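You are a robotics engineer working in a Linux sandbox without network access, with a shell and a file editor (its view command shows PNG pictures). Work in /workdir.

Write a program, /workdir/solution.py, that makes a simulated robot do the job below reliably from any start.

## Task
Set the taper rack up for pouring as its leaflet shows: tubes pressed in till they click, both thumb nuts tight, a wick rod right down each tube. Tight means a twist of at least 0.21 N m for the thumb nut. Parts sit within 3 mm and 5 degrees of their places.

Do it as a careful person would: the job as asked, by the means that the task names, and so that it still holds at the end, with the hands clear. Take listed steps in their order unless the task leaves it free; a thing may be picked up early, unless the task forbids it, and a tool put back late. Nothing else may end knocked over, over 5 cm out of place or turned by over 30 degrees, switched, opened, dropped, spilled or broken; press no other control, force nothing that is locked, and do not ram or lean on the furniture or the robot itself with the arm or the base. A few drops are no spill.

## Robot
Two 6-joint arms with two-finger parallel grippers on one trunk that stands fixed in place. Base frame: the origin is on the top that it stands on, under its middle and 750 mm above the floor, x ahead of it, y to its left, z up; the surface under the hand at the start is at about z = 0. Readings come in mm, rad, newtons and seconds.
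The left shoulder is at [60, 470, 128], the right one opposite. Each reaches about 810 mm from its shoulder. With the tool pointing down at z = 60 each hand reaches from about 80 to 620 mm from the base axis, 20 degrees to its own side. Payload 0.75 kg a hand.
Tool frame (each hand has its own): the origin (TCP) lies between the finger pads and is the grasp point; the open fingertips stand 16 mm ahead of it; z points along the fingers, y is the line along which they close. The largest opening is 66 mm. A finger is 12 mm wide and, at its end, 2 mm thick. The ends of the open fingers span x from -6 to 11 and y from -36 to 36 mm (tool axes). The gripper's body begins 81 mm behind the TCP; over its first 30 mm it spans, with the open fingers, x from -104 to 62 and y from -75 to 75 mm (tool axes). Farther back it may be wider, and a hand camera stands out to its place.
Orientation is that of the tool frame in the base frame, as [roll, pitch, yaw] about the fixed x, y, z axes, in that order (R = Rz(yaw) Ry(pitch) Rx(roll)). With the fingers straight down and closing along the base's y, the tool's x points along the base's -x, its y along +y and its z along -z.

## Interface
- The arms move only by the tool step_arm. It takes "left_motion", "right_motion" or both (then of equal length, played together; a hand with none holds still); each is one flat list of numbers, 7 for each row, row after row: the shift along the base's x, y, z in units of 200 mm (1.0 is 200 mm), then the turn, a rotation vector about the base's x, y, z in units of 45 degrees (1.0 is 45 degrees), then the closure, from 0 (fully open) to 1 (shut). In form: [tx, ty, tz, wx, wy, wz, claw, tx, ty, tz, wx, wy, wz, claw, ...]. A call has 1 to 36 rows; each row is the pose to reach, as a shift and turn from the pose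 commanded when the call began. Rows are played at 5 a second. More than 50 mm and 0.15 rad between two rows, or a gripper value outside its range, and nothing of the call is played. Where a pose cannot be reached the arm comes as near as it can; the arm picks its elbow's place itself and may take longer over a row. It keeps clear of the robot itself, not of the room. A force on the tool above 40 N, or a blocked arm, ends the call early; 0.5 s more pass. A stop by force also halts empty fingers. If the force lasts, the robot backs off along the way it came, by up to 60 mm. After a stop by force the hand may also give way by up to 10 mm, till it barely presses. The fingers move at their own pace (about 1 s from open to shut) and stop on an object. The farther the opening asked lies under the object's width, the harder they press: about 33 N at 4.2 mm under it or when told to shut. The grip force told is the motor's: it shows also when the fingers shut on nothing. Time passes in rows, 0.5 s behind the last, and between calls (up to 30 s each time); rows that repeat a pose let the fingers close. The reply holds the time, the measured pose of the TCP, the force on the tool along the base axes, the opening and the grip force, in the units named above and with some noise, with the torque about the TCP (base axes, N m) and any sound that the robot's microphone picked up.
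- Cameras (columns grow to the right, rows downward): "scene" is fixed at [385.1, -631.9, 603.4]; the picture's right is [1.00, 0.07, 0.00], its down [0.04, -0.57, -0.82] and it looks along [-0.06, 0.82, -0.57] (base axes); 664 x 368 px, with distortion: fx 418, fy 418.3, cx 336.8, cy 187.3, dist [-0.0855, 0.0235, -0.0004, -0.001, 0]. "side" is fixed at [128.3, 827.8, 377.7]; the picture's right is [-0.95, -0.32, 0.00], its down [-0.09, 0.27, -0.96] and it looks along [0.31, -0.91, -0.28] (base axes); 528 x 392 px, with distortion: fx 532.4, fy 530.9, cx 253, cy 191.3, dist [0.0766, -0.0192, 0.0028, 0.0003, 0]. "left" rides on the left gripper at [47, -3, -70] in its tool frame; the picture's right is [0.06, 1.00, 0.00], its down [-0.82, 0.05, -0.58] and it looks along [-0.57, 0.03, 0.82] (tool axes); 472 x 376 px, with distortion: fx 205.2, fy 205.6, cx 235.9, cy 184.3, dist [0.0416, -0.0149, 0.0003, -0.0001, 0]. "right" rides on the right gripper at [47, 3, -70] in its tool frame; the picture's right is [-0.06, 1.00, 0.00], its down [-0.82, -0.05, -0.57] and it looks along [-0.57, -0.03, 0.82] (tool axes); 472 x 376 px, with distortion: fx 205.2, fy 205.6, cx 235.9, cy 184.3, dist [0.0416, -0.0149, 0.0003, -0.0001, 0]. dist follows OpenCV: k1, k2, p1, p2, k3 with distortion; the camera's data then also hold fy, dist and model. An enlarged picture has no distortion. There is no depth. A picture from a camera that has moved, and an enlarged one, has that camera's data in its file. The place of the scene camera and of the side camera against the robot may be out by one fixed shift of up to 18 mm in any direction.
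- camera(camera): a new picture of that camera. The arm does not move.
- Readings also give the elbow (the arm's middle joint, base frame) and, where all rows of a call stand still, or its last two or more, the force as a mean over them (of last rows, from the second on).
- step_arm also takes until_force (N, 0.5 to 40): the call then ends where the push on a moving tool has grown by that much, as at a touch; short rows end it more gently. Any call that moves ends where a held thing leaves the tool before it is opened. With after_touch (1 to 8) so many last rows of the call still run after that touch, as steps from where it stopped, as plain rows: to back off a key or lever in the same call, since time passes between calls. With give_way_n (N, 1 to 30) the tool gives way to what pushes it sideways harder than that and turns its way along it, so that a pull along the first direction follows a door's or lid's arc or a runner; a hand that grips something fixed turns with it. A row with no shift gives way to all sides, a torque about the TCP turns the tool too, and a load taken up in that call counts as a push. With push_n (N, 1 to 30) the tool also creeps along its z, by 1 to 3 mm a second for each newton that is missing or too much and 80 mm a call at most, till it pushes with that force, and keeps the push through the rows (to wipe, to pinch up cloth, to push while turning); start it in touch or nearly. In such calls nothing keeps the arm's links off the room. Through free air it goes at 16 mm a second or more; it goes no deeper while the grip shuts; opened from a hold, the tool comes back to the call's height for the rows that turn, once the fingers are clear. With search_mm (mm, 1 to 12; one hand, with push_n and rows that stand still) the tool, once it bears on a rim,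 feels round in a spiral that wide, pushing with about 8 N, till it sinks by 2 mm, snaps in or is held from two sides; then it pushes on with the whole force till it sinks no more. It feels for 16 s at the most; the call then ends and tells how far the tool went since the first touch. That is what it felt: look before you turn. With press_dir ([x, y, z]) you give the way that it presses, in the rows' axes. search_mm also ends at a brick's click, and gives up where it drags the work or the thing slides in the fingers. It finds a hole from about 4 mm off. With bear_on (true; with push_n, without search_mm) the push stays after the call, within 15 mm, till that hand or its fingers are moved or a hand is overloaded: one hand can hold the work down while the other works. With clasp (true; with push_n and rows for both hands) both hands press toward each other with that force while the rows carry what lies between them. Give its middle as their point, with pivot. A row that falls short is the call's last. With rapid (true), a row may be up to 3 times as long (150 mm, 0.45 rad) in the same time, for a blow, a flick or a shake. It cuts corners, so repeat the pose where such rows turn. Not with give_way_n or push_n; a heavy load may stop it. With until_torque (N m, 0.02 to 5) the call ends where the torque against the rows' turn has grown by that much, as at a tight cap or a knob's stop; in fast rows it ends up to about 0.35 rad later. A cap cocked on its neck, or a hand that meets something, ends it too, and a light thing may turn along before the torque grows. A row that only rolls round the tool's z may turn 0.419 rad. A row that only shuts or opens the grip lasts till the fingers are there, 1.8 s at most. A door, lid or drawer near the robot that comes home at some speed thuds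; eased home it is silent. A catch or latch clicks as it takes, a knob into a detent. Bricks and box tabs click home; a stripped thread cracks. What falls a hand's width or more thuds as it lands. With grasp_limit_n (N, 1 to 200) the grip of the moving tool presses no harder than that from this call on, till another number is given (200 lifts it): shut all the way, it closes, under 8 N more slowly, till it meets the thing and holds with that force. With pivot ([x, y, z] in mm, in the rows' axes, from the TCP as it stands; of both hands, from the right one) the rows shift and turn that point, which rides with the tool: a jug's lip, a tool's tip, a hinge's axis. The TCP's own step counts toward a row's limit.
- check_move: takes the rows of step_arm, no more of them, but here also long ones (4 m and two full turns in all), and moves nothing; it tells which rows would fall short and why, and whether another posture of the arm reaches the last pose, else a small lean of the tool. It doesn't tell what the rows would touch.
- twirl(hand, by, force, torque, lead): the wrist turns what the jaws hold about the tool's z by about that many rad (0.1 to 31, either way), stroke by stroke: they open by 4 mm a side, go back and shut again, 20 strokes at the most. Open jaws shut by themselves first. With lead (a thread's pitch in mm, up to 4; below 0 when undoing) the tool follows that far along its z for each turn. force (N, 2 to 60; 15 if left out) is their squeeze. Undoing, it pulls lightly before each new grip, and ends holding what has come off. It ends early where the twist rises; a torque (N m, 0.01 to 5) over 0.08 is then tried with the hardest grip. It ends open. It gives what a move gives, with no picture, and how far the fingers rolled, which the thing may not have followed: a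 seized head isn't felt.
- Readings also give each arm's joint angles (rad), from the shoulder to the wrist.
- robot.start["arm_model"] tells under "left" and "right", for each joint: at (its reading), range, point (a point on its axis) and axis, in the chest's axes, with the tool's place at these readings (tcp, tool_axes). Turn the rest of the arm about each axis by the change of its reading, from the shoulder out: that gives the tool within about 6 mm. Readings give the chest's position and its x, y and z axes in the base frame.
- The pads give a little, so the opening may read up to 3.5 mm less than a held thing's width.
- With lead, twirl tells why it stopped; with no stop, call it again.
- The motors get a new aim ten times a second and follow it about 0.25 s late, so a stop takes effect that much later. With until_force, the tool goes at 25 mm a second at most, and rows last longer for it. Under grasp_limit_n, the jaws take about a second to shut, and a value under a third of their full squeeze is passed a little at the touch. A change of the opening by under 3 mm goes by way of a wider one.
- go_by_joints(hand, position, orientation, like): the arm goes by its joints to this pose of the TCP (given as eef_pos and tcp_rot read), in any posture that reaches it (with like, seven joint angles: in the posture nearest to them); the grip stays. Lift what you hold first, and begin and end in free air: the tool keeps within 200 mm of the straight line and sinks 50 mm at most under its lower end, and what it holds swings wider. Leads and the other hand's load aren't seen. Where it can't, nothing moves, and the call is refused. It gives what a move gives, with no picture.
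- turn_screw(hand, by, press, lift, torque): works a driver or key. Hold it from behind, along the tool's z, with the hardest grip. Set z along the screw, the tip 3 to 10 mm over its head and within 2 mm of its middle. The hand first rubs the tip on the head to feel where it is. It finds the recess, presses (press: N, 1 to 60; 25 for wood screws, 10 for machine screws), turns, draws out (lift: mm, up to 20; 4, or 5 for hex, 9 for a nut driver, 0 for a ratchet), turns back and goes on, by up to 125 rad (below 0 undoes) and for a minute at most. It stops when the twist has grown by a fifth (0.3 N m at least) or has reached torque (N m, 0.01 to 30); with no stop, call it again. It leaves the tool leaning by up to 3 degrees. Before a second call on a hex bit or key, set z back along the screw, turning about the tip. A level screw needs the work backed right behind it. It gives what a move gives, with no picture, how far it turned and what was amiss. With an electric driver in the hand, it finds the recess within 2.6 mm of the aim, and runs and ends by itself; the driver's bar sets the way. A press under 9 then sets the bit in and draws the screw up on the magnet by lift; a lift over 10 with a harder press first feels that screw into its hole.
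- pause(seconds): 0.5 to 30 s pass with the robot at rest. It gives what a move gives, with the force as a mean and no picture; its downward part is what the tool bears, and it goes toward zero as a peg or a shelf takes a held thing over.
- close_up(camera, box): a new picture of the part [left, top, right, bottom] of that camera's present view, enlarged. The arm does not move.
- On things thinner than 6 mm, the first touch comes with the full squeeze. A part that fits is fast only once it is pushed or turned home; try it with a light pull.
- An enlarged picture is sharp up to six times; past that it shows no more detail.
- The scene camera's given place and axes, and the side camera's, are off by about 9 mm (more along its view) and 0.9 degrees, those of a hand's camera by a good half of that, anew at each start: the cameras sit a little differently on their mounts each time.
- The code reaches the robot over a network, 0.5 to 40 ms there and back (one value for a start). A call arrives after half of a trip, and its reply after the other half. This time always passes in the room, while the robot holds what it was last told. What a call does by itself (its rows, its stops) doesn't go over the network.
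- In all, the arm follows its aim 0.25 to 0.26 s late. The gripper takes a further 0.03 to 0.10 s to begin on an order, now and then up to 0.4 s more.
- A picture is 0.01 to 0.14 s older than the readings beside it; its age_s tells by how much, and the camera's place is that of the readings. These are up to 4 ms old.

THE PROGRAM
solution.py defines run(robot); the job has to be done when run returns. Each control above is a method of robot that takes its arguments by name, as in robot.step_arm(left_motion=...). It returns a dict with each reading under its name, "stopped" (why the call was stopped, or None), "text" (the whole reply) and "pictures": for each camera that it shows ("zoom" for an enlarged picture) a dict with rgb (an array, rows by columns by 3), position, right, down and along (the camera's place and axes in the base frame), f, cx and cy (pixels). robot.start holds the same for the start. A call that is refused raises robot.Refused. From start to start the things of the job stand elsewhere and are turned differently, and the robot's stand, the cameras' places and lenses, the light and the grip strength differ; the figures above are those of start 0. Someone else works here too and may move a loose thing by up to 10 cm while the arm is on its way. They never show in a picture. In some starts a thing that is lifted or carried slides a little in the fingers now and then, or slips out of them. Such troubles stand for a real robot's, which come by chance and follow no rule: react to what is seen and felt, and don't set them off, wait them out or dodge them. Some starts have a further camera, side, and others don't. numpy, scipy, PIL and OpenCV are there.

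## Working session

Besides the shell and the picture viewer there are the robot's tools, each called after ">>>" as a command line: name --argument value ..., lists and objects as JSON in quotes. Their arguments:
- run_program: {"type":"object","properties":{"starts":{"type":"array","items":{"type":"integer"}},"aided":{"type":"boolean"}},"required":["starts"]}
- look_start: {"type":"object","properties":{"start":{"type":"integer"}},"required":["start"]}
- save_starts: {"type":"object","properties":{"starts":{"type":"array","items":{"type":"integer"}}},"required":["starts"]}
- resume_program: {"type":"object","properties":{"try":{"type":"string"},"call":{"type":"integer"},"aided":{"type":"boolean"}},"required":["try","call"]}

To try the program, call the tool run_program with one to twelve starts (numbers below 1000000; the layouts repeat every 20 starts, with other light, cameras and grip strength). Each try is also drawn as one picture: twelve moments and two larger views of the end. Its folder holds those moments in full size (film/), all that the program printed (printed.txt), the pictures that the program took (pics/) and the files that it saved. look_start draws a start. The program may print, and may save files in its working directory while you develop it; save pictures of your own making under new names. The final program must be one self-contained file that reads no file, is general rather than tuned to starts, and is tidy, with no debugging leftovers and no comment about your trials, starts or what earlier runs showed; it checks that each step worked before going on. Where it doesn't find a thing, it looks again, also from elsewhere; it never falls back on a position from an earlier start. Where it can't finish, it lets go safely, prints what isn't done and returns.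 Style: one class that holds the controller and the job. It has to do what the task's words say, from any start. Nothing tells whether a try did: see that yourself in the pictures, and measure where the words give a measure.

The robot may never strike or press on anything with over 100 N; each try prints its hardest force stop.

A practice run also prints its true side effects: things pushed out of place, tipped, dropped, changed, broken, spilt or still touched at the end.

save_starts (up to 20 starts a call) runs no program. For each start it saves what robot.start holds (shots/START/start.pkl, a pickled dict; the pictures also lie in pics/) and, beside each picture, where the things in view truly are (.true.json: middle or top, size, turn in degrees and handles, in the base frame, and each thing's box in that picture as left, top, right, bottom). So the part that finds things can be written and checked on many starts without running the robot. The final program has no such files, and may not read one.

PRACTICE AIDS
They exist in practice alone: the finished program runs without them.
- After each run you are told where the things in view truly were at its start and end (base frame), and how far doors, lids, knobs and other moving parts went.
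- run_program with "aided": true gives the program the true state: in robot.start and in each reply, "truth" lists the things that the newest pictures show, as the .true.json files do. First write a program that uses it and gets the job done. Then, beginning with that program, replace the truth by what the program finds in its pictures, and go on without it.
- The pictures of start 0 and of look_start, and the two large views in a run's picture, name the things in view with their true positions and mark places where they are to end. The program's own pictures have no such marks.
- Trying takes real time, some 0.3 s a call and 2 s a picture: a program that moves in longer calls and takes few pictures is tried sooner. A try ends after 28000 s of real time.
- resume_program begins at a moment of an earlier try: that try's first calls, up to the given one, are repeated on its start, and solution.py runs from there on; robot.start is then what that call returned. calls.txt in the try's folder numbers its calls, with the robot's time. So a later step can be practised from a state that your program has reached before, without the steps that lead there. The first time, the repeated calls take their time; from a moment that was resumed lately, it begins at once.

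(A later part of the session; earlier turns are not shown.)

>>> run_program --starts '[4,0,13,16]'

```text
start 4: the program ran to its end; ended at 267 s after 147 calls; force stops 0; side effects: none; picture: runs/007_start4/film.png
truly, at the start (base frame, mm): rack base middle [395.0, 77.0, 59.0], turned -99.0 degrees; wick rod middle [453.0, -184.0, 71.0], turned 94.0 degrees; wick rod middle [449.0, -129.0, 71.0], turned 94.0 degrees; wick rod middle [395.0, -130.0, 71.0], turned 94.0 degrees; wick rod middle [397.0, -187.0, 71.0], turned 94.0 degrees; pouring trough middle [186.0, 133.0, 10.0], turned -160.0 degrees; mould tube middle [433.0, 270.0, 59.0], turned 98.0 degrees; mould tube middle [425.0, 325.0, 59.0], turned 98.0 degrees; mould tube middle [369.0, 318.0, 59.0], turned 98.0 degrees; mould tube middle [377.0, 262.0, 59.0], turned 98.0 degrees; thumb nut middle [176.0, 245.0, 8.0], turned 85.0 degrees; thumb nut middle [269.0, -126.0, 8.0], turned -3.0 degrees; tube block middle [401.0, 294.0, 11.0], turned -82.0 degrees; rod block middle [424.0, -157.0, 20.0], turned -86.0 degrees; taper rack leaflet middle [612.0, -32.0, 133.0], turned -92.0 degrees; lantern post middle [410.0, -380.0, 69.0], turned -90.0 degrees
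truly, at the end (base frame, mm): rack base middle [395.0, 77.0, 59.0], turned -99.0 degrees; wick rod middle [453.0, -184.0, 71.0], turned 94.0 degrees; wick rod middle [449.0, -129.0, 71.0], turned 94.0 degrees; wick rod middle [395.0, -130.0, 71.0], turned 94.0 degrees; wick rod middle [397.0, -187.0, 71.0], turned 94.0 degrees; pouring trough middle [186.0, 133.0, 10.0], turned -160.0 degrees; mould tube middle [405.0, 136.0, 57.0], turned 52.0 degrees; mould tube middle [398.0, 96.0, 57.0], turned 51.0 degrees; mould tube middle [386.0, 17.0, 57.0], turned 68.0 degrees; mould tube middle [392.0, 57.0, 57.0], turned 69.0 degrees; thumb nut middle [176.0, 245.0, 8.0], turned 85.0 degrees; thumb nut middle [269.0, -126.0, 8.0], turned -3.0 degrees; lantern post middle [410.0, -380.0, 69.0], turned -90.0 degrees; taper rack leaflet middle [612.0, -32.0, 133.0], turned -92.0 degrees; lantern post middle [410.0, -440.0, 69.0], turned -90.0 degrees; lantern roof middle [295.0, -420.0, 32.0], turned -85.0 degrees
ok wall 335

start 0: the program ran to its end; ended at 298 s after 160 calls; force stops 0; side effects: none; picture: runs/007_start0/film.png
truly, at the start (base frame, mm): rack base middle [428.0, 67.0, 59.0], turned -95.0 degrees; wick rod middle [450.0, -219.0, 71.0], turned 111.0 degrees; wick rod middle [430.0, -167.0, 71.0], turned 111.0 degrees; wick rod middle [379.0, -185.0, 71.0], turned 111.0 degrees; wick rod middle [398.0, -238.0, 71.0], turned 111.0 degrees; pouring trough middle [145.0, 189.0, 10.0], turned 70.0 degrees; mould tube middle [478.0, 301.0, 59.0], turned 106.0 degrees; mould tube middle [463.0, 355.0, 59.0], turned 106.0 degrees; mould tube middle [409.0, 340.0, 59.0], turned 106.0 degrees; mould tube middle [424.0, 286.0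, 59.0], turned 106.0 degrees; thumb nut middle [318.0, 288.0, 8.0], turned 50.0 degrees; thumb nut middle [286.0, 17.0, 8.0], turned 78.0 degrees; tube block middle [444.0, 321.0, 11.0], turned -74.0 degrees; rod block middle [415.0, -202.0, 20.0], turned -69.0 degrees; taper rack leaflet middle [630.0, 198.0, 133.0], turned -87.0 degrees; lantern post middle [410.0, -380.0, 69.0], turned -90.0 degrees
truly, at the end (base frame, mm): rack base middle [428.0, 67.0, 59.0], turned -95.0 degrees; wick rod middle [450.0, -219.0, 71.0], turned 111.0 degrees; wick rod middle [430.0, -167.0, 71.0], turned 111.0 degrees; wick rod middle [379.0, -185.0, 71.0], turned 111.0 degrees; wick rod middle [398.0, -238.0, 71.0], turned 111.0 degrees; pouring trough middle [145.0, 189.0, 10.0], turned 70.0 degrees; mould tube middle [433.0, 126.0, 57.0], turned 55.0 degrees; mould tube middle [430.0, 87.0, 57.0], turned 56.0 degrees; mould tube middle [423.0, 7.0, 57.0], turned 75.0 degrees; mould tube middle [427.0, 47.0, 57.0], turned 74.0 degrees; thumb nut middle [318.0, 288.0, 8.0], turned 50.0 degrees; thumb nut middle [286.0, 17.0, 8.0], turned 78.0 degrees; lantern post middle [410.0, -380.0, 69.0], turned -90.0 degrees; lantern post middle [410.0, -440.0, 69.0], turned -90.0 degrees; taper rack leaflet middle [630.0, 198.0, 133.0], turned -87.0 degrees; lantern roof middle [295.0, -420.0, 32.0], turned -85.0 degrees
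ok wall 369

start 13: the program ran to its end; ended at 306 s after 167 calls; force stops 0; side effects: none; picture: runs/007_start13/film.png
truly, at the start (base frame, mm): rack base middle [345.0, 87.0, 59.0], turned 0.0 degrees; wick rod middle [295.0, -188.0, 71.0], turned 59.0 degrees; wick rod middle [324.0, -140.0, 71.0], turned 59.0 degrees; wick rod middle [279.0, -110.0, 71.0], turned 59.0 degrees; wick rod middle [248.0, -158.0, 71.0], turned 59.0 degrees; pouring trough middle [120.0, 80.0, 10.0], turned 77.0 degrees; mould tube middle [390.0, 225.0, 59.0], turned 68.0 degrees; mould tube middle [411.0, 276.0, 59.0], turned 68.0 degrees; mould tube middle [359.0, 298.0, 59.0], turned 68.0 degrees; mould tube middle [338.0, 246.0, 59.0], turned 68.0 degrees; thumb nut middle [224.0, 344.0, 8.0], turned 37.0 degrees; thumb nut middle [252.0, 17.0, 8.0], turned -74.0 degrees; rod block middle [287.0, -149.0, 20.0], turned -121.0 degrees; lantern post middle [360.0, -330.0, 69.0], turned -90.0 degrees; taper rack leaflet middle [589.0, 120.0, 133.0], turned -90.0 degrees; lantern post middle [420.0, -330.0, 69.0], turned -90.0 degrees
truly, at the end (base frame, mm): rack base middle [345.0, 87.0, 59.0], turned 0.0 degrees; wick rod middle [295.0, -188.0, 71.0], turned 59.0 degrees; wick rod middle [324.0, -140.0, 71.0], turned 59.0 degrees; wick rod middle [279.0, -110.0, 71.0], turned 59.0 degrees; wick rod middle [248.0, -158.0, 71.0], turned 59.0 degrees; pouring trough middle [120.0, 80.0, 10.0], turned 77.0 degrees; mould tube middle [325.0, 87.0, 57.0], turned 109.0 degrees; mould tube middle [285.0, 87.0, 57.0], turned 67.0 degrees; mould tube middle [365.0, 87.0, 57.0], turned 66.0 degrees; mould tube middle [405.0, 87.0, 57.0], turned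 92.0 degrees; thumb nut middle [224.0, 344.0, 8.0], turned 37.0 degrees; thumb nut middle [252.0, 17.0, 8.0], turned -74.0 degrees; lantern post middle [360.0, -390.0, 69.0], turned -90.0 degrees; tube block middle [374.0, 261.0, 11.0], turned -112.0 degrees; lantern post middle [360.0, -330.0, 69.0], turned -90.0 degrees; taper rack leaflet middle [589.0, 120.0, 133.0], turned -90.0 degrees
ok wall 372

start 16: the program ran to its end; ended at 103 s after 64 calls; force stops 0; side effects: none; picture: runs/007_start16/film.png
truly, at the start (base frame, mm): rack base middle [353.0, 159.0, 59.0], turned -74.0 degrees; wick rod middle [485.0, -101.0, 71.0], turned 79.0 degrees; wick rod middle [496.0, -47.0, 71.0], turned 79.0 degrees; wick rod middle [442.0, -35.0, 71.0], turned 79.0 degrees; wick rod middle [430.0, -90.0, 71.0], turned 79.0 degrees; pouring trough middle [136.0, 171.0, 10.0], turned -120.0 degrees; mould tube middle [399.0, 404.0, 59.0], turned 101.0 degrees; mould tube middle [388.0, 459.0, 59.0], turned 101.0 degrees; mould tube middle [333.0, 449.0, 59.0], turned 101.0 degrees; mould tube middle [344.0, 394.0, 59.0], turned 101.0 degrees; thumb nut middle [213.0, 386.0, 8.0], turned -39.0 degrees; thumb nut middle [313.0, -56.0, 8.0], turned 13.0 degrees; lantern post middle [410.0, -340.0, 69.0], turned -90.0 degrees; lantern base middle [380.0, -510.0, 14.0], turned -90.0 degrees; lantern post middle [470.0, -340.0, 69.0], turned -90.0 degrees; lantern post middle [410.0, -280.0, 69.0], turned -90.0 degrees
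truly, at the end (base frame, mm): rack base middle [353.0, 159.0, 59.0], turned -74.0 degrees; wick rod middle [485.0, -101.0, 71.0], turned 79.0 degrees; wick rod middle [496.0, -47.0, 71.0], turned 79.0 degrees; wick rod middle [442.0, -35.0, 71.0], turned 79.0 degrees; wick rod middle [430.0, -90.0, 71.0], turned 79.0 degrees; pouring trough middle [136.0, 171.0, 10.0], turned -120.0 degrees; mould tube middle [399.0, 404.0, 59.0], turned 101.0 degrees; mould tube middle [388.0, 459.0, 59.0], turned 101.0 degrees; mould tube middle [333.0, 449.0, 59.0], turned 101.0 degrees; mould tube middle [344.0, 394.0, 59.0], turned 101.0 degrees; thumb nut middle [213.0, 386.0, 8.0], turned -39.0 degrees; thumb nut middle [313.0, -56.0, 8.0], turned 13.0 degrees; rod block middle [464.0, -68.0, 20.0], turned -101.0 degrees; lantern post middle [410.0, -340.0, 69.0], turned -90.0 degrees; lantern post middle [410.0, -280.0, 69.0], turned -90.0 degrees; lantern roof middle [295.0, -320.0, 32.0], turned -85.0 degrees
RuntimeError('the tube block is out of reach') wall 116
```

```bash
cd /workdir; ls; wc -l src/*; cat build.sh; cat src/1geo.py
```

```text
E_rack.pkl
E_rods.pkl
E_trough.pkl
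E_tubes.pkl
__pycache__
base0.py
build.sh
dev.py
e1.py
f2.py
fing.pkl
geo.py
k2.py
kin.py
lay.py
lib.py
m3.py
meas.py
mont.py
old
pics
reach.py
runs
shots
show.py
solution.py
src
start0
summ.py
t1.py
t2.py
vis.py
x_settle.py
x_tube.py
  163 src/1geo.py
  222 src/2vis.py
  114 src/3shapes.py
   41 src/4find.py
  330 src/5job.py
  131 src/6steps.py
   55 src/8dev.py
 1056 total
#!/bin/bash
# usage: build.sh [experiment.py]
cd /workdir
if [ -n "$1" ]; then cat src/[1-7]*.py src/8dev.py "$@" > solution.py; else cat src/[1-7]*.py src/9run.py > solution.py; fi
python3 -m py_compile solution.py && wc -l solution.py
"""Sets up the taper rack: tubes, pouring trough, thumb nuts and wick rods, by hand camera and touch."""
from types import SimpleNamespace

import cv2
import numpy as np
from scipy.spatial.transform import Rotation

UP = np.array([0.0, 0.0, 1.0])
DEG = np.pi / 180


# Rigid poses are 4 x 4 matrices in mm; a twist is a rotation vector followed by a shift.

def turn(vector):
    return cv2.Rodrigues(np.array(vector, float))[0]


def turn_of(matrix):
    return Rotation.from_matrix(matrix).as_rotvec()


def pose(place=(0, 0, 0), axes=np.eye(3)):
    out = np.eye(4)
    out[:3, :3], out[:3, 3] = axes, place
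    return out


def pose_of(place, axes):
    """A pose from a place and three rounded axis directions."""
    return pose(place, turn(turn_of(np.array(axes, float).T)))


def flat(x, y, yaw=0.0, z=0.0):
    return pose((x, y, z), turn(UP * yaw))


def inv(a):
    return pose(-a[:3, :3].T @ a[:3, 3], a[:3, :3].T)


def carry(a, points):
    return np.asarray(points, float) @ a[:3, :3].T + a[:3, 3]


def twisted(twist):
    return pose(twist[3:], turn(twist[:3]))


def twist_of(a):
    return np.r_[turn_of(a[:3, :3]), a[:3, 3]]


def apart(a, b):
    """The turn and shift, in base axes, that bring pose a to pose b."""
    return np.r_[turn_of(b[:3, :3] @ a[:3, :3].T), b[:3, 3] - a[:3, 3]]


def nudged(a, twist):
    return pose(a[:3, 3] + twist[3:], turn(twist[:3]) @ a[:3, :3])


def raised(a, height):
    return pose(UP * height) @ a


def adjoint(a):
    out = np.kron(np.eye(2), a[:3, :3])
    out[3:, :3] = np.cross(a[:3, 3], a[:3, :3].T).T
    return out


def spread(angles, shifts):
    """Covariance of a twist from standard deviations in degrees and mm."""
    return np.diag(np.r_[np.ones(3) * angles * DEG, np.ones(3) * shifts] ** 2)


def unit(v):
    return v / (np.linalg.norm(v, axis=-1, keepdims=True) + 1e-12)


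def wrap(angle, period=2 * np.pi):
    return (angle + period / 2) % period - period / 2


def heading(v):
    return np.arctan2(v[1], v[0])


def tool_axes(azimuth, tilt=0.0):
    """Fingers down, leaning by tilt toward the azimuth, closing along a level line."""
    return turn(UP * azimuth) @ turn([0, -tilt, 0]) @ np.diag([-1.0, 1.0, -1.0])


# The arm: its joints, and how the true joint angles differ from the read ones.

JOINTS = [0, 1, 3, 4, 5, 6]
DEAD_BAND = np.array([4, 12, 10, 4, 6, 4]) * 1e-3
FLAW_SPREAD = np.array([0.4, 1.2, 2.0, 2.5, 2.5, 1.5, 0.7, 2.0, 1.5, 1.5]) * DEG


def arm_of(start, hand):
    model, chest = start['arm_model'][hand], pose_of(start['chest position'], start['chest axes'])
    points = carry(chest, model['point'])[JOINTS]
    return SimpleNamespace(hand=hand, rest=np.array(model['at'])[JOINTS], limits=np.array(model['range'])[JOINTS],
                           points=points, shoulder=points[1], tool=chest @ pose_of(model['tcp'], model['tool_axes']),
                           axes=unit(np.array(model['axis'])[JOINTS] @ chest[:3, :3].T))


def forward(arm, angles):
    """The tool's pose and, in columns, the turn and shift that each joint gives it."""
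    link, axes, points = np.eye(4), [], []
    for point, axis, change in zip(arm.points, arm.axes, angles - arm.rest):
        axes.append(link[:3, :3] @ axis)
        points.append(carry(link, point))
        swing = turn(axis * change)
        link = link @ pose(point - swing @ point, swing)
    tool = link @ arm.tool
    return tool, np.c_[axes, np.cross(axes, tool[:3, 3] - points)].T


def flaw_effects(jacobian):
    """Joint errors per flaw: an offset for each joint, and a sag under the arm's weight for four."""
    return np.c_[np.eye(6), np.diag(jacobian[5] / 500)[:, 1:5]]


def solve(arm, goal, angles):
    """Joint angles for a tool pose, and by how much they miss it."""
    scale = np.array([200, 200, 200, 1, 1, 1])
    for _ in range(40):
        tool, jacobian = forward(arm, angles)
        miss, jacobian = apart(tool, goal) * scale, jacobian * scale[:, None]
        step = np.linalg.solve(jacobian.T @ jacobian + 50 * np.eye(6), jacobian.T @ miss)
        if np.abs(step).max() < 2e-5:
            break
        angles = np.clip(angles + step * min(1, 0.4 / np.abs(step).max()), *(arm.limits + (0.1, -0.1)).T)
    return angles, np.abs(miss).max()


def stretch(arm, goal):
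    """Distance from the shoulder to the wrist for a tool pose."""
    return np.linalg.norm(goal[:3, 3] - 200 * goal[:3, 2] - arm.shoulder)


def bearing(arm, point):
    return heading(point - arm.shoulder)


def leaned(arm, goal, point=(0, 0, 0), most=585):
    """The pose, leaning toward the shoulder about a point of the tool as far as the arm's length requires."""
    pivot = pose(carry(goal, point))
    axis = turn(UP * bearing(arm, pivot[:3, 3])) @ (0, -1, 0)
    for angle in np.arange(0, 60) * DEG:
        there = pivot @ pose(axes=turn(axis * angle)) @ inv(pivot) @ goal
        if stretch(arm, there) < most:
            break
    return there


def posture(arm, goal):
    """Elbow-up joint angles for a tool pose, and by how much they miss it."""
    toward, sense = bearing(arm, goal[:3, 3] - 200 * goal[:3, 2]), np.sign(arm.axes[0, 2])
    roll = wrap(heading(goal[:3, 1]) - np.pi / 2 - toward)
    return solve(arm, goal, np.array([toward * sense, 0.2, 1.4, 0, 1.4, -roll * sense]))
```

```bash
cd /workdir; cat src/2vis.py src/3shapes.py src/4find.py
```

```text
# A shape is a list of edges that show in pictures and a list of solids that hide edges.

def line(a, b, step=6.0):
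    a, b = np.array(a, float), np.array(b, float)
    count = max(2, int(np.linalg.norm(b - a) / step))
    return 'fixed', a + np.outer((np.arange(count) + 0.5) / count, b - a), np.tile(unit(b - a), (count, 1))


def ring(x, y, z, radius, count=24):
    angle = np.arange(count) * 2 * np.pi / count
    cos, sin = np.cos(angle), np.sin(angle)
    return 'fixed', np.c_[x + radius * cos, y + radius * sin, z + 0 * cos], np.c_[-sin, cos, 0 * cos]


def flanks(x, y, low, high, radius, step=5.0):
    count = max(2, int((high - low) / step))
    return 'flanks', np.array([x, y]), radius, low + (high - low) * (np.arange(count) + 0.5) / count


def frame(half_x, half_y, z, step=6.0):
    corners = [(half_x, half_y, z), (-half_x, half_y, z), (-half_x, -half_y, z), (half_x, -half_y, z)]
    return [line(corners[i - 1], corners[i], step) for i in range(4)]


def slab(half_x, half_y, low, high, step=6.0):
    uprights = [line((i * half_x, j * half_y, low), (i * half_x, j * half_y, high), step)
                for i in (-1, 1) for j in (-1, 1)]
    return frame(half_x, half_y, low, step) + frame(half_x, half_y, high, step) + uprights


def box(low, high):
    return 'box', np.array(low, float), np.array(high, float)


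def drum(x, y, low, high, radius):
    return 'drum', np.array([x, y, low], float), np.array([radius, radius, high], float)


def edge_points(edges, eye):
    """Points and tangents of the edges as they lie for a camera at eye, and the edge of each."""
    points, tangents = [], []
    for edge in edges:
        if edge[0] == 'fixed':
            points.append(edge[1])
            tangents.append(edge[2])
            continue
        _, middle, radius, heights = edge
        toward = eye[:2] - middle
        half = np.arccos(min(1.0, radius / (np.linalg.norm(toward) + 1e-9)))
        angle = np.repeat(heading(toward) + np.array([half, -half]), len(heights))
        points.append(np.c_[middle + radius * np.c_[np.cos(angle), np.sin(angle)], np.tile(heights, 2)])
        tangents.append(np.outer(np.repeat([1, -1], len(heights)), UP))
    return np.vstack(points), np.vstack(tangents), np.repeat(np.arange(len(points)), [len(p) for p in points])


def hidden(points, eye, solids, grow=-0.4):
    """Which points lie behind one of the solids, seen from eye."""
    ray, out = eye - points, np.zeros(len(points), bool)
    with np.errstate(all='ignore'):
        for kind, low, high in solids:
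            one, two = (low - grow - points) / ray, (high + grow - points) / ray
            enter, leave = np.minimum(one, two), np.maximum(one, two)
            if kind == 'drum':
                off, run = points[:, :2] - low[:2], ray[:, :2]
                a, b = (run * run).sum(1), (off * run).sum(1)
                root = np.sqrt(b * b - a * ((off * off).sum(1) - (high[0] + grow) ** 2))
                enter[:, :2], leave[:, :2] = ((-b - root) / a)[:, None], ((root - b) / a)[:, None]
            enter, leave = enter.max(1), leave.min(1)
            out |= (enter < leave) & (leave > 0) & (enter < 1)
    return out


# A shot is one picture with its lens data and the mask of the fingers.

def pixels(shot, points):
    depth = np.maximum(points[..., 2], 1.0)
    x, y = points[..., 0] / depth, points[..., 1] / depth
    if 'dist' in shot:
        k1, k2, p1, p2 = (float(k) for k in shot['dist'][:4])
        square = np.minimum(x * x + y * y, 2.5)
        gain = 1 + square * (k1 + square * k2)
        x, y = (x * gain + 2 * p1 * x * y + p2 * (square + 2 * x * x),
                y * gain + 2 * p2 * x * y + p1 * (square + 2 * y * y))
    return np.stack([shot['f'] * x + shot['cx'], shot.get('fy', shot['f']) * y + shot['cy']], -1)


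def rays(shot, spots):
    lens = np.array([[shot['f'], 0, shot['cx']], [0, shot.get('fy', shot['f']), shot['cy']], [0, 0, 1]])
    ideal = cv2.undistortPoints(np.array(spots, float).reshape(-1, 1, 2), lens, shot.get('dist'))[:, 0]
    return np.c_[ideal, np.ones(len(ideal))]


def in_view(shot, points, margin=4):
    spots = pixels(shot, points)
    height, width = shot['mask'].shape
    inside = (points[:, 2] > 10) & (spots > margin).all(1) & (spots < (width - 1 - margin, height - 1 - margin)).all(1)
    inside[inside] = ~shot['mask'][spots[inside, 1].astype(int), spots[inside, 0].astype(int)]
    return inside


def normals_of(shot, points, tangents):
    return unit(pixels(shot, points + 0.1 * tangents) - pixels(shot, points))[:, ::-1] * (1, -1)


def visible_edges(shape, seen, blockers=()):
    """Edge points, tangents and edge numbers of a shape at pose seen (camera axes) that nothing hides."""
    eye = inv(seen)[:3, 3]
    points, tangents, number = edge_points(shape[0], eye)
    keep = ~hidden(points, eye, shape[1])
    for solids, where, grow in blockers:
        keep &= ~hidden(carry(inv(where) @ seen, points), inv(where)[:3, 3], solids, grow)
    return points[keep], tangents[keep], number[keep]


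def nearest_edges(shot, spots, normals, reach):
    """Offset along each normal to the likeliest picture edge, and that edge's contrast."""
    steps = np.arange(-np.ceil(reach) - 1, np.ceil(reach) + 1.1, 0.5)
    along = normals[:, ::-1] * (1, -1)
    profile = 0
    for side in (-1.2, 0, 1.2):
        at = ((spots + side * along)[:, None] + steps[None, :, None] * normals[:, None]).astype(np.float32)
        profile = profile + cv2.remap(shot['image'], at, None, cv2.INTER_CUBIC, borderMode=cv2.BORDER_REPLICATE) / 3
    slope = np.linalg.norm(profile[:, 2:] - profile[:, :-2], axis=2)
    contrast = slope[:, 1:-1] / (profile[:, 2:-2].mean(2) + 40)
    steps = steps[2:-2]
    peak = (slope[:, 1:-1] >= slope[:, 2:]) & (slope[:, 1:-1] > slope[:, :-2])
    best = (peak * contrast / (contrast + 0.1) * np.exp(-(steps / reach) ** 2)).argmax(1)
    row = np.arange(len(spots))
    a, b, c = (slope[row, best + k] for k in range(3))
    offset = steps[best] + np.clip(0.25 * (a - c) / np.minimum(a - 2 * b + c, -1e-6), -0.5, 0.5)
    return offset, (contrast * peak)[row, best]


def edge_field(shot, blur):
    """Strength of picture edges in eight directions, blurred, with a border of zeros."""
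    if 'field' not in shot:
        image = cv2.GaussianBlur(np.log(shot['image'] + 20), (0, 0), 0.7)
        dx, dy = cv2.Sobel(image, -1, 1, 0) / 8, cv2.Sobel(image, -1, 0, 1) / 8
        xx, xy, yy = (dx * dx).sum(2), (dx * dy).sum(2), (dy * dy).sum(2)
        across = [np.sqrt(np.abs(xx * np.cos(a) ** 2 + xy * np.sin(2 * a) + yy * np.sin(a) ** 2), dtype=np.float32)
                  for a in np.arange(8) * np.pi / 8]
        layers = np.maximum(np.stack([across[k] - across[k - 4] for k in range(8)], -1), 0)
        shot['field'] = {0: layers / (layers + 0.04) * ~shot['mask'][..., None]}
    if blur not in shot['field']:
        soft = cv2.GaussianBlur(shot['field'][0], (0, 0), blur) * np.sqrt(blur)
        shot['field'][blur] = np.pad(soft, ((1, 1), (1, 1), (0, 0)))
    return shot['field'][blur]


def search(shape, seen, cov, shot, blockers, rng, count=1500):
    """Annealed particle search round the expected pose; returns a few good, distinct poses."""
    points, tangents, _ = visible_edges(shape, seen, blockers)
    keep = carry(seen, points)[:, 2] > 20
    keep[keep] = (np.abs(pixels(shot, carry(seen, points[keep])) - (shot['cx'], shot['cy'])) < 320).all(1)
    if keep.sum() < 10:
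        return [seen]
    keep = rng.permutation(np.nonzero(keep)[0])[:160]
    points, tangents = points[keep], tangents[keep]
    normals = normals_of(shot, carry(seen, points), tangents @ seen[:3, :3].T)
    layer = np.round(heading(normals.T) * 8 / np.pi).astype(int) % 8
    root, last = np.linalg.cholesky(cov), np.array(shot['mask'].shape[::-1]) + 1

    def merit(draws, blur):
        twists = draws @ root.T
        axes = (seen[:3, :3] @ Rotation.from_rotvec(twists[:, :3]).as_matrix()).astype(np.float32)
        moved = points.astype(np.float32) @ axes.transpose(0, 2, 1)
        moved += carry(seen, twists[:, 3:]).astype(np.float32)[:, None]
        at = np.clip((pixels(shot, moved) + 1.5).astype(int), 0, last)
        return edge_field(shot, blur)[at[..., 1], at[..., 0], layer].mean(1) - 0.002 * (draws ** 2).sum(1)

    draws = rng.normal(size=(3 * count, 6))
    for blur in (5, 5, 3, 3, 2, 2, 1, 1):
        elite = draws[np.argsort(-merit(draws, blur))[:count // 15]]
        one, two, three = (elite[rng.integers(len(elite), size=count)] for _ in range(3))
        draws = np.vstack([elite, one + rng.uniform(0, 0.6, (count, 1)) * (two - three)
                           + rng.normal(size=(count, 6)) * 0.01 * blur])
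    found = []
    for draw in draws[np.argsort(-merit(draws, 1))[:count // 10]]:
        there = seen @ twisted(root @ draw)
        spots = pixels(shot, carry(there, points))
        if len(found) < 4 and all(np.linalg.norm(spots - other, axis=1).mean() > 2 for _, other in found):
            found.append((there, spots))
    return [there for there, _ in found]


def refine(shape, seen, prior, cov, shots, blockers=(), reaches=(4, 2.5, 1.5, 1.5)):
    """Fits a shape's edges to the shots. Returns its pose, the share of edges found and their information."""
    stiffness, share, information = np.linalg.inv(cov), 0.0, np.zeros((6, 6))
    for reach in reaches:
        points, tangents, _ = visible_edges(shape, seen, blockers)
        matches, total = [], 0
        for shot in shots:
            keep = np.nonzero(in_view(shot, carry(seen, points)))[0]
            if len(keep) == 0:
                continue
            there, slack = carry(seen, points[keep]), np.sqrt(shot['zoom'])
            spots, normals = pixels(shot, there), normals_of(shot, there, tangents[keep] @ seen[:3, :3].T)
            offset, contrast = nearest_edges(shot, spots, normals, reach * slack)
            good = contrast > 0.02
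            total += len(keep)
            matches.append((shot, points[keep][good], (spots + offset[:, None] * normals)[good],
                            normals[good] / slack, contrast[good] / (contrast[good] + 0.04)))
        if sum(len(match[1]) for match in matches) < 12:
            return seen, 0.0, np.zeros((6, 6))
        for _ in range(3):
            rows, misses = [], []
            for shot, own, goal, normals, _ in matches:
                there = carry(seen, own)
                spots = pixels(shot, there)
                slope = np.stack([((pixels(shot, there + 0.01 * axis) - spots) * normals).sum(1) * 100
                                  for axis in seen[:3, :3].T], 1)
                rows.append(np.c_[np.cross(own, slope), slope])
                misses.append(((goal - spots) * normals).sum(1))
            rows, misses = np.vstack(rows), np.concatenate(misses)
            weight = np.concatenate([match[4] for match in matches]) / (1 + (misses / (0.45 * reach)) ** 2) ** 2
            information = (rows.T * weight) @ rows
            pull = (rows.T * weight) @ misses - stiffness @ twist_of(inv(prior) @ seen)
            seen = seen @ twisted(np.linalg.solve(information + stiffness, pull))
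        share = np.exp(-(misses / 0.8) ** 2).sum() / total
    return seen, share, information


# The parts, each in its own frame: z up, from the table for things that stand, from the top for tubes and rods.

HOLES, POSTS, SLOTS = (-60, -20, 20, 60), (-115, 115), ((-28, -28), (-28, 28), (28, 28), (28, -28))
BASE_TOP, SHOULDER_TOP, TUBE_TOP, STUD_TOP = 18.0, 96.0, 105.5, 118.0
TUBE_LENGTH, ROD_LENGTH, NUT_HEIGHT = 96.0, 126.0, 16.0


def finger_shape(gap):
    edges = []
    for side in (-1, 1):
        outer, near, far = np.array([[8.28, gap / 2 + 1.61, 16], [8.28, gap / 2, 16], [-1.65, gap / 2, 16]])
        corners = np.array([outer + (7.8, 18, -40), outer, near, far, far + (-23.7, 6.6, -65)]) * (1, side, 1)
        edges += [line(corners[0], corners[1], 2), line(corners[2], corners[3], 1.5), line(corners[3], corners[4], 2.5)]
    return edges, []


def finger_mask(shot, mount, gap):
    hull = np.array([[8.3, 1.6, 16], [8.3, 0, 16], [-1.7, 0, 16], [-27, 7, -55], [18, 26, -35], [24, 40, -45],
                     [10, 70, -70], [-27, 50, -80], [-27, 7, -80]]) + (0, gap / 2, 0)
    mask, lens = np.zeros(shot['rgb'].shape[:2], np.uint8), {key: shot[key] for key in ('f', 'cx', 'cy')}
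    for side in (-1, 1):
        corners = carry(inv(mount), hull * (1, side, 1))
        corners[:, 2] = np.maximum(corners[:, 2], 5)
        cv2.fillConvexPoly(mask, cv2.convexHull(np.round(pixels(lens, corners)).astype(np.int32)), 1)
    return cv2.dilate(mask, np.ones((7, 7))) > 0


def rack_shape():
    edges = frame(135, 30, 0.3) + frame(134.8, 29.9, 17.4) + [ring(x, 0, 17.65, 8.05) for x in HOLES]
    solids = [box((-134.3, -29.3, 0), (134.3, 29.3, 17.4))]
    for x in POSTS:
        edges += [flanks(x, 0, 22, 95, 7.9), ring(x, 0, 17.7, 7.9, 16), ring(x, 0, 95.8, 7.7), flanks(x, 0, 99, 114, 3.9, 3)]
        solids += [drum(x, 0, BASE_TOP, SHOULDER_TOP, 7.9), drum(x, 0, SHOULDER_TOP, STUD_TOP, 3.9)]
    return edges, solids


def trough_shape():
    def rim(half_x, half_y, z):
        return ([line((i * half_x, -20, z), (i * half_x, 20, z)) for i in (-1, 1)]
                + [line((-72, j * half_y, z), (72, j * half_y, z)) for j in (-1, 1)])

    edges = frame(130, 24.8, 0) + rim(78.7, 24.8, 19.6) + rim(76.3, 22.35, 19.6) + rim(76.3, 22.35, 7.6)
    edges += rim(78.7, 24.8, 7.6)[:2] + [ring(x, 0, 7.6, 12) for x in HOLES] + [ring(x, 0, 7.6, 4.8) for x in POSTS]
    solids = [box((-130, -24.8, 0), (130, 24.8, 7.6))]
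    for i in (-1, 1):
        edges += [line((i * 130, -24.8, 7.6), (i * 130, 24.8, 7.6))]
        edges += [line((i * 130, j * 24.8, 7.6), (i * 80, j * 24.8, 7.6)) for j in (-1, 1)]
        solids += [box((-78.7, i * 23.6 - 1.25, 0), (78.7, i * 23.6 + 1.25, 19.6)),
                   box((i * 77.5 - 1.25, -24.8, 0), (i * 77.5 + 1.25, 24.8, 19.6))]
    return edges, solids


def block_shape(height):
    return slab(50, 50, 0, height, 4), [box((-50, -50, 0), (50, 50, height))]


def tube_shape():
    edges = [flanks(0, 0, -84, -2, 10.95, 4), ring(0, 0, 0, 8.5), ring(0, 0, -0.5, 10.8), ring(0, 0, -86.5, 10.9)]
    return edges, [drum(0, 0, -87, 0, 10.95)]


def rod_shape():
    edges = [flanks(0, 0, -17, -2, 5.9, 1.5), ring(0, 0, -0.7, 5.6), ring(0, 0, -18, 5.8),
             flanks(0, 0, -30, -19, 1.5, 3), flanks(0, 0, -92, -50, 1.5, 4)]
    return edges, [drum(0, 0, -18, -0.7, 5.8), drum(0, 0, -48, -31, 7), drum(0, 0, -126, -18, 1.5)]


def nut_shape():
    edges = [ring(0, 0, 15.6, 13.8, 36), ring(0, 0, 16, 4.2), ring(0, 0, 4.3, 13.8, 36), flanks(0, 0, 5, 15, 14, 2)]
    return edges, [drum(0, 0, 4, 16, 13.9)]


def stud_shape():
    return [flanks(0, 0, 105, 114, 3.9, 1.2), ring(0, 0, 114.5, 3.6, 20)], [drum(0, 0, 104, 114.5, 3.8)]


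def joined(shape, part, place, with_edges=True):
    """A shape with a part added at a place."""
    place = np.array(place, float)
    edges = [(edge[0], edge[1] + place, edge[2]) if edge[0] == 'fixed'
             else (edge[0], edge[1] + place[:2], edge[2], edge[3] + place[2]) for edge in part[0] if with_edges]
    solids = [(kind, low + place, high + (place if kind == 'box' else UP * place)) for kind, low, high in part[1]]
    return shape[0] + edges, shape[1] + solids


def surface(solids):
    """Points on the solids, dense enough to test the hand against."""
    points = []
    for kind, low, high in solids:
        if kind == 'drum':
            points += [ring(*low[:2], z, high[0], 12)[1] for z in np.arange(high[2], low[2], -12)]
        else:
            x, y = np.meshgrid(*(np.linspace(a, b, int((b - a) / 8) + 2) for a, b in zip(low[:2], high[:2])))
            points.append(np.c_[x.ravel(), y.ravel(), np.full(x.size, high[2])])
    return np.vstack(points)


def clearance(tool, gap, points):
    """Least distance from the gripper at this pose to the points; below zero where one lies inside it."""
    x, y, z = carry(inv(tool), points).T
    back, y = 16 - z, np.abs(y)
    finger = [np.maximum(x - 9 - 0.2 * back, -0.94 * (x + 3 + 0.37 * back)),
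              np.maximum(0.9 * (y - gap / 2 - 2 - 0.5 * back), gap / 2 - y), np.maximum(-back, back - 97)]
    body = [np.abs(x + 21) - 83, y - 75, z + 81]
    camera = [np.abs(x - 52) - 22, y - 25, z + 56]
    sides = np.array([finger, body, camera])
    return (np.linalg.norm(np.maximum(sides, 0), axis=1) + np.minimum(sides.max(1), 0)).min()


def footprint_gap(thing, where, points):
    """Level distance from a thing's outline to each point."""
    return np.linalg.norm(np.maximum(np.abs(carry(inv(where), points)[:, :2]) - thing.size[:2], 0), axis=1)


# First sight of a thing: a patch of its colour and size in a top view of the table.

def likeness(name, red, green, blue):
    """How much colours, relative to the table's, look like the thing's."""
    light = (red + green + blue) / 3 + 0.02
    reddish = np.clip((red - green) / light * 4 - 1.4, 0, 1)
    if name == 'trough':
        return reddish
    if name == 'rack':
        return np.clip((0.65 - light) * 5, 0, 1) * np.clip(2 - (red - blue) / light * 6, 0, 1)
    if name == 'nut':
        glare = (light / cv2.medianBlur((light * 100).clip(1, 255).astype(np.uint8), 21) * 100 - 1.05) * 6
        return np.clip(np.maximum((green - blue) / light * 5 - 0.4, glare), 0, 1)
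    return np.clip((red - blue) / light * 6 - 0.6, 0, 1) * (1 - reddish)


def sightings(shot, camera, thing):
    """Likely places of a thing in a shot, as (score, x, y, yaw)."""
    cell, (half_x, half_y, height) = 4, thing.size
    x, y = np.meshgrid(np.arange(20, 560, cell), np.arange(-400, 540, cell))
    points = carry(inv(camera), np.c_[x.ravel(), y.ravel(), np.full(x.size, height)])
    shown = in_view(shot, points, 1).reshape(x.shape)
    if shown.sum() < 200:
        return []
    top = cv2.remap(shot['image'], pixels(shot, points).reshape(*x.shape, 2).astype(np.float32), None, cv2.INTER_LINEAR)
    like = (likeness(thing.name, *(top / np.median(top[shown], 0)).transpose(2, 0, 1)) * shown).astype(np.float32)
    span = int(np.hypot(half_x + 20, half_y + 20) / cell)
    u, v = np.meshgrid(*2 * [np.arange(-span, span + 1) * cell])
    yaws, scores = np.arange(0, thing.period, 6 * DEG), []
    for yaw in yaws:
        out = np.maximum(np.abs(u * np.cos(yaw) + v * np.sin(yaw)) - half_x, np.abs(v * np.cos(yaw) - u * np.sin(yaw)) - half_y)
        inner, outer = out < 0, (out > 5) & (out < 18)
        scores.append(cv2.filter2D(like, -1, inner / inner.sum() - outer / outer.sum(), borderType=cv2.BORDER_CONSTANT))
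    best, which, found = np.max(scores, 0), np.argmax(scores, 0), []
    while best.max() > 0.2 and len(found) < 4:
        at = np.unravel_index(best.argmax(), best.shape)
        found.append((best[at], x[at], y[at], yaws[which[at]]))
        best[np.hypot(x - x[at], y - y[at]) < half_x + half_y] = 0
    return found
```

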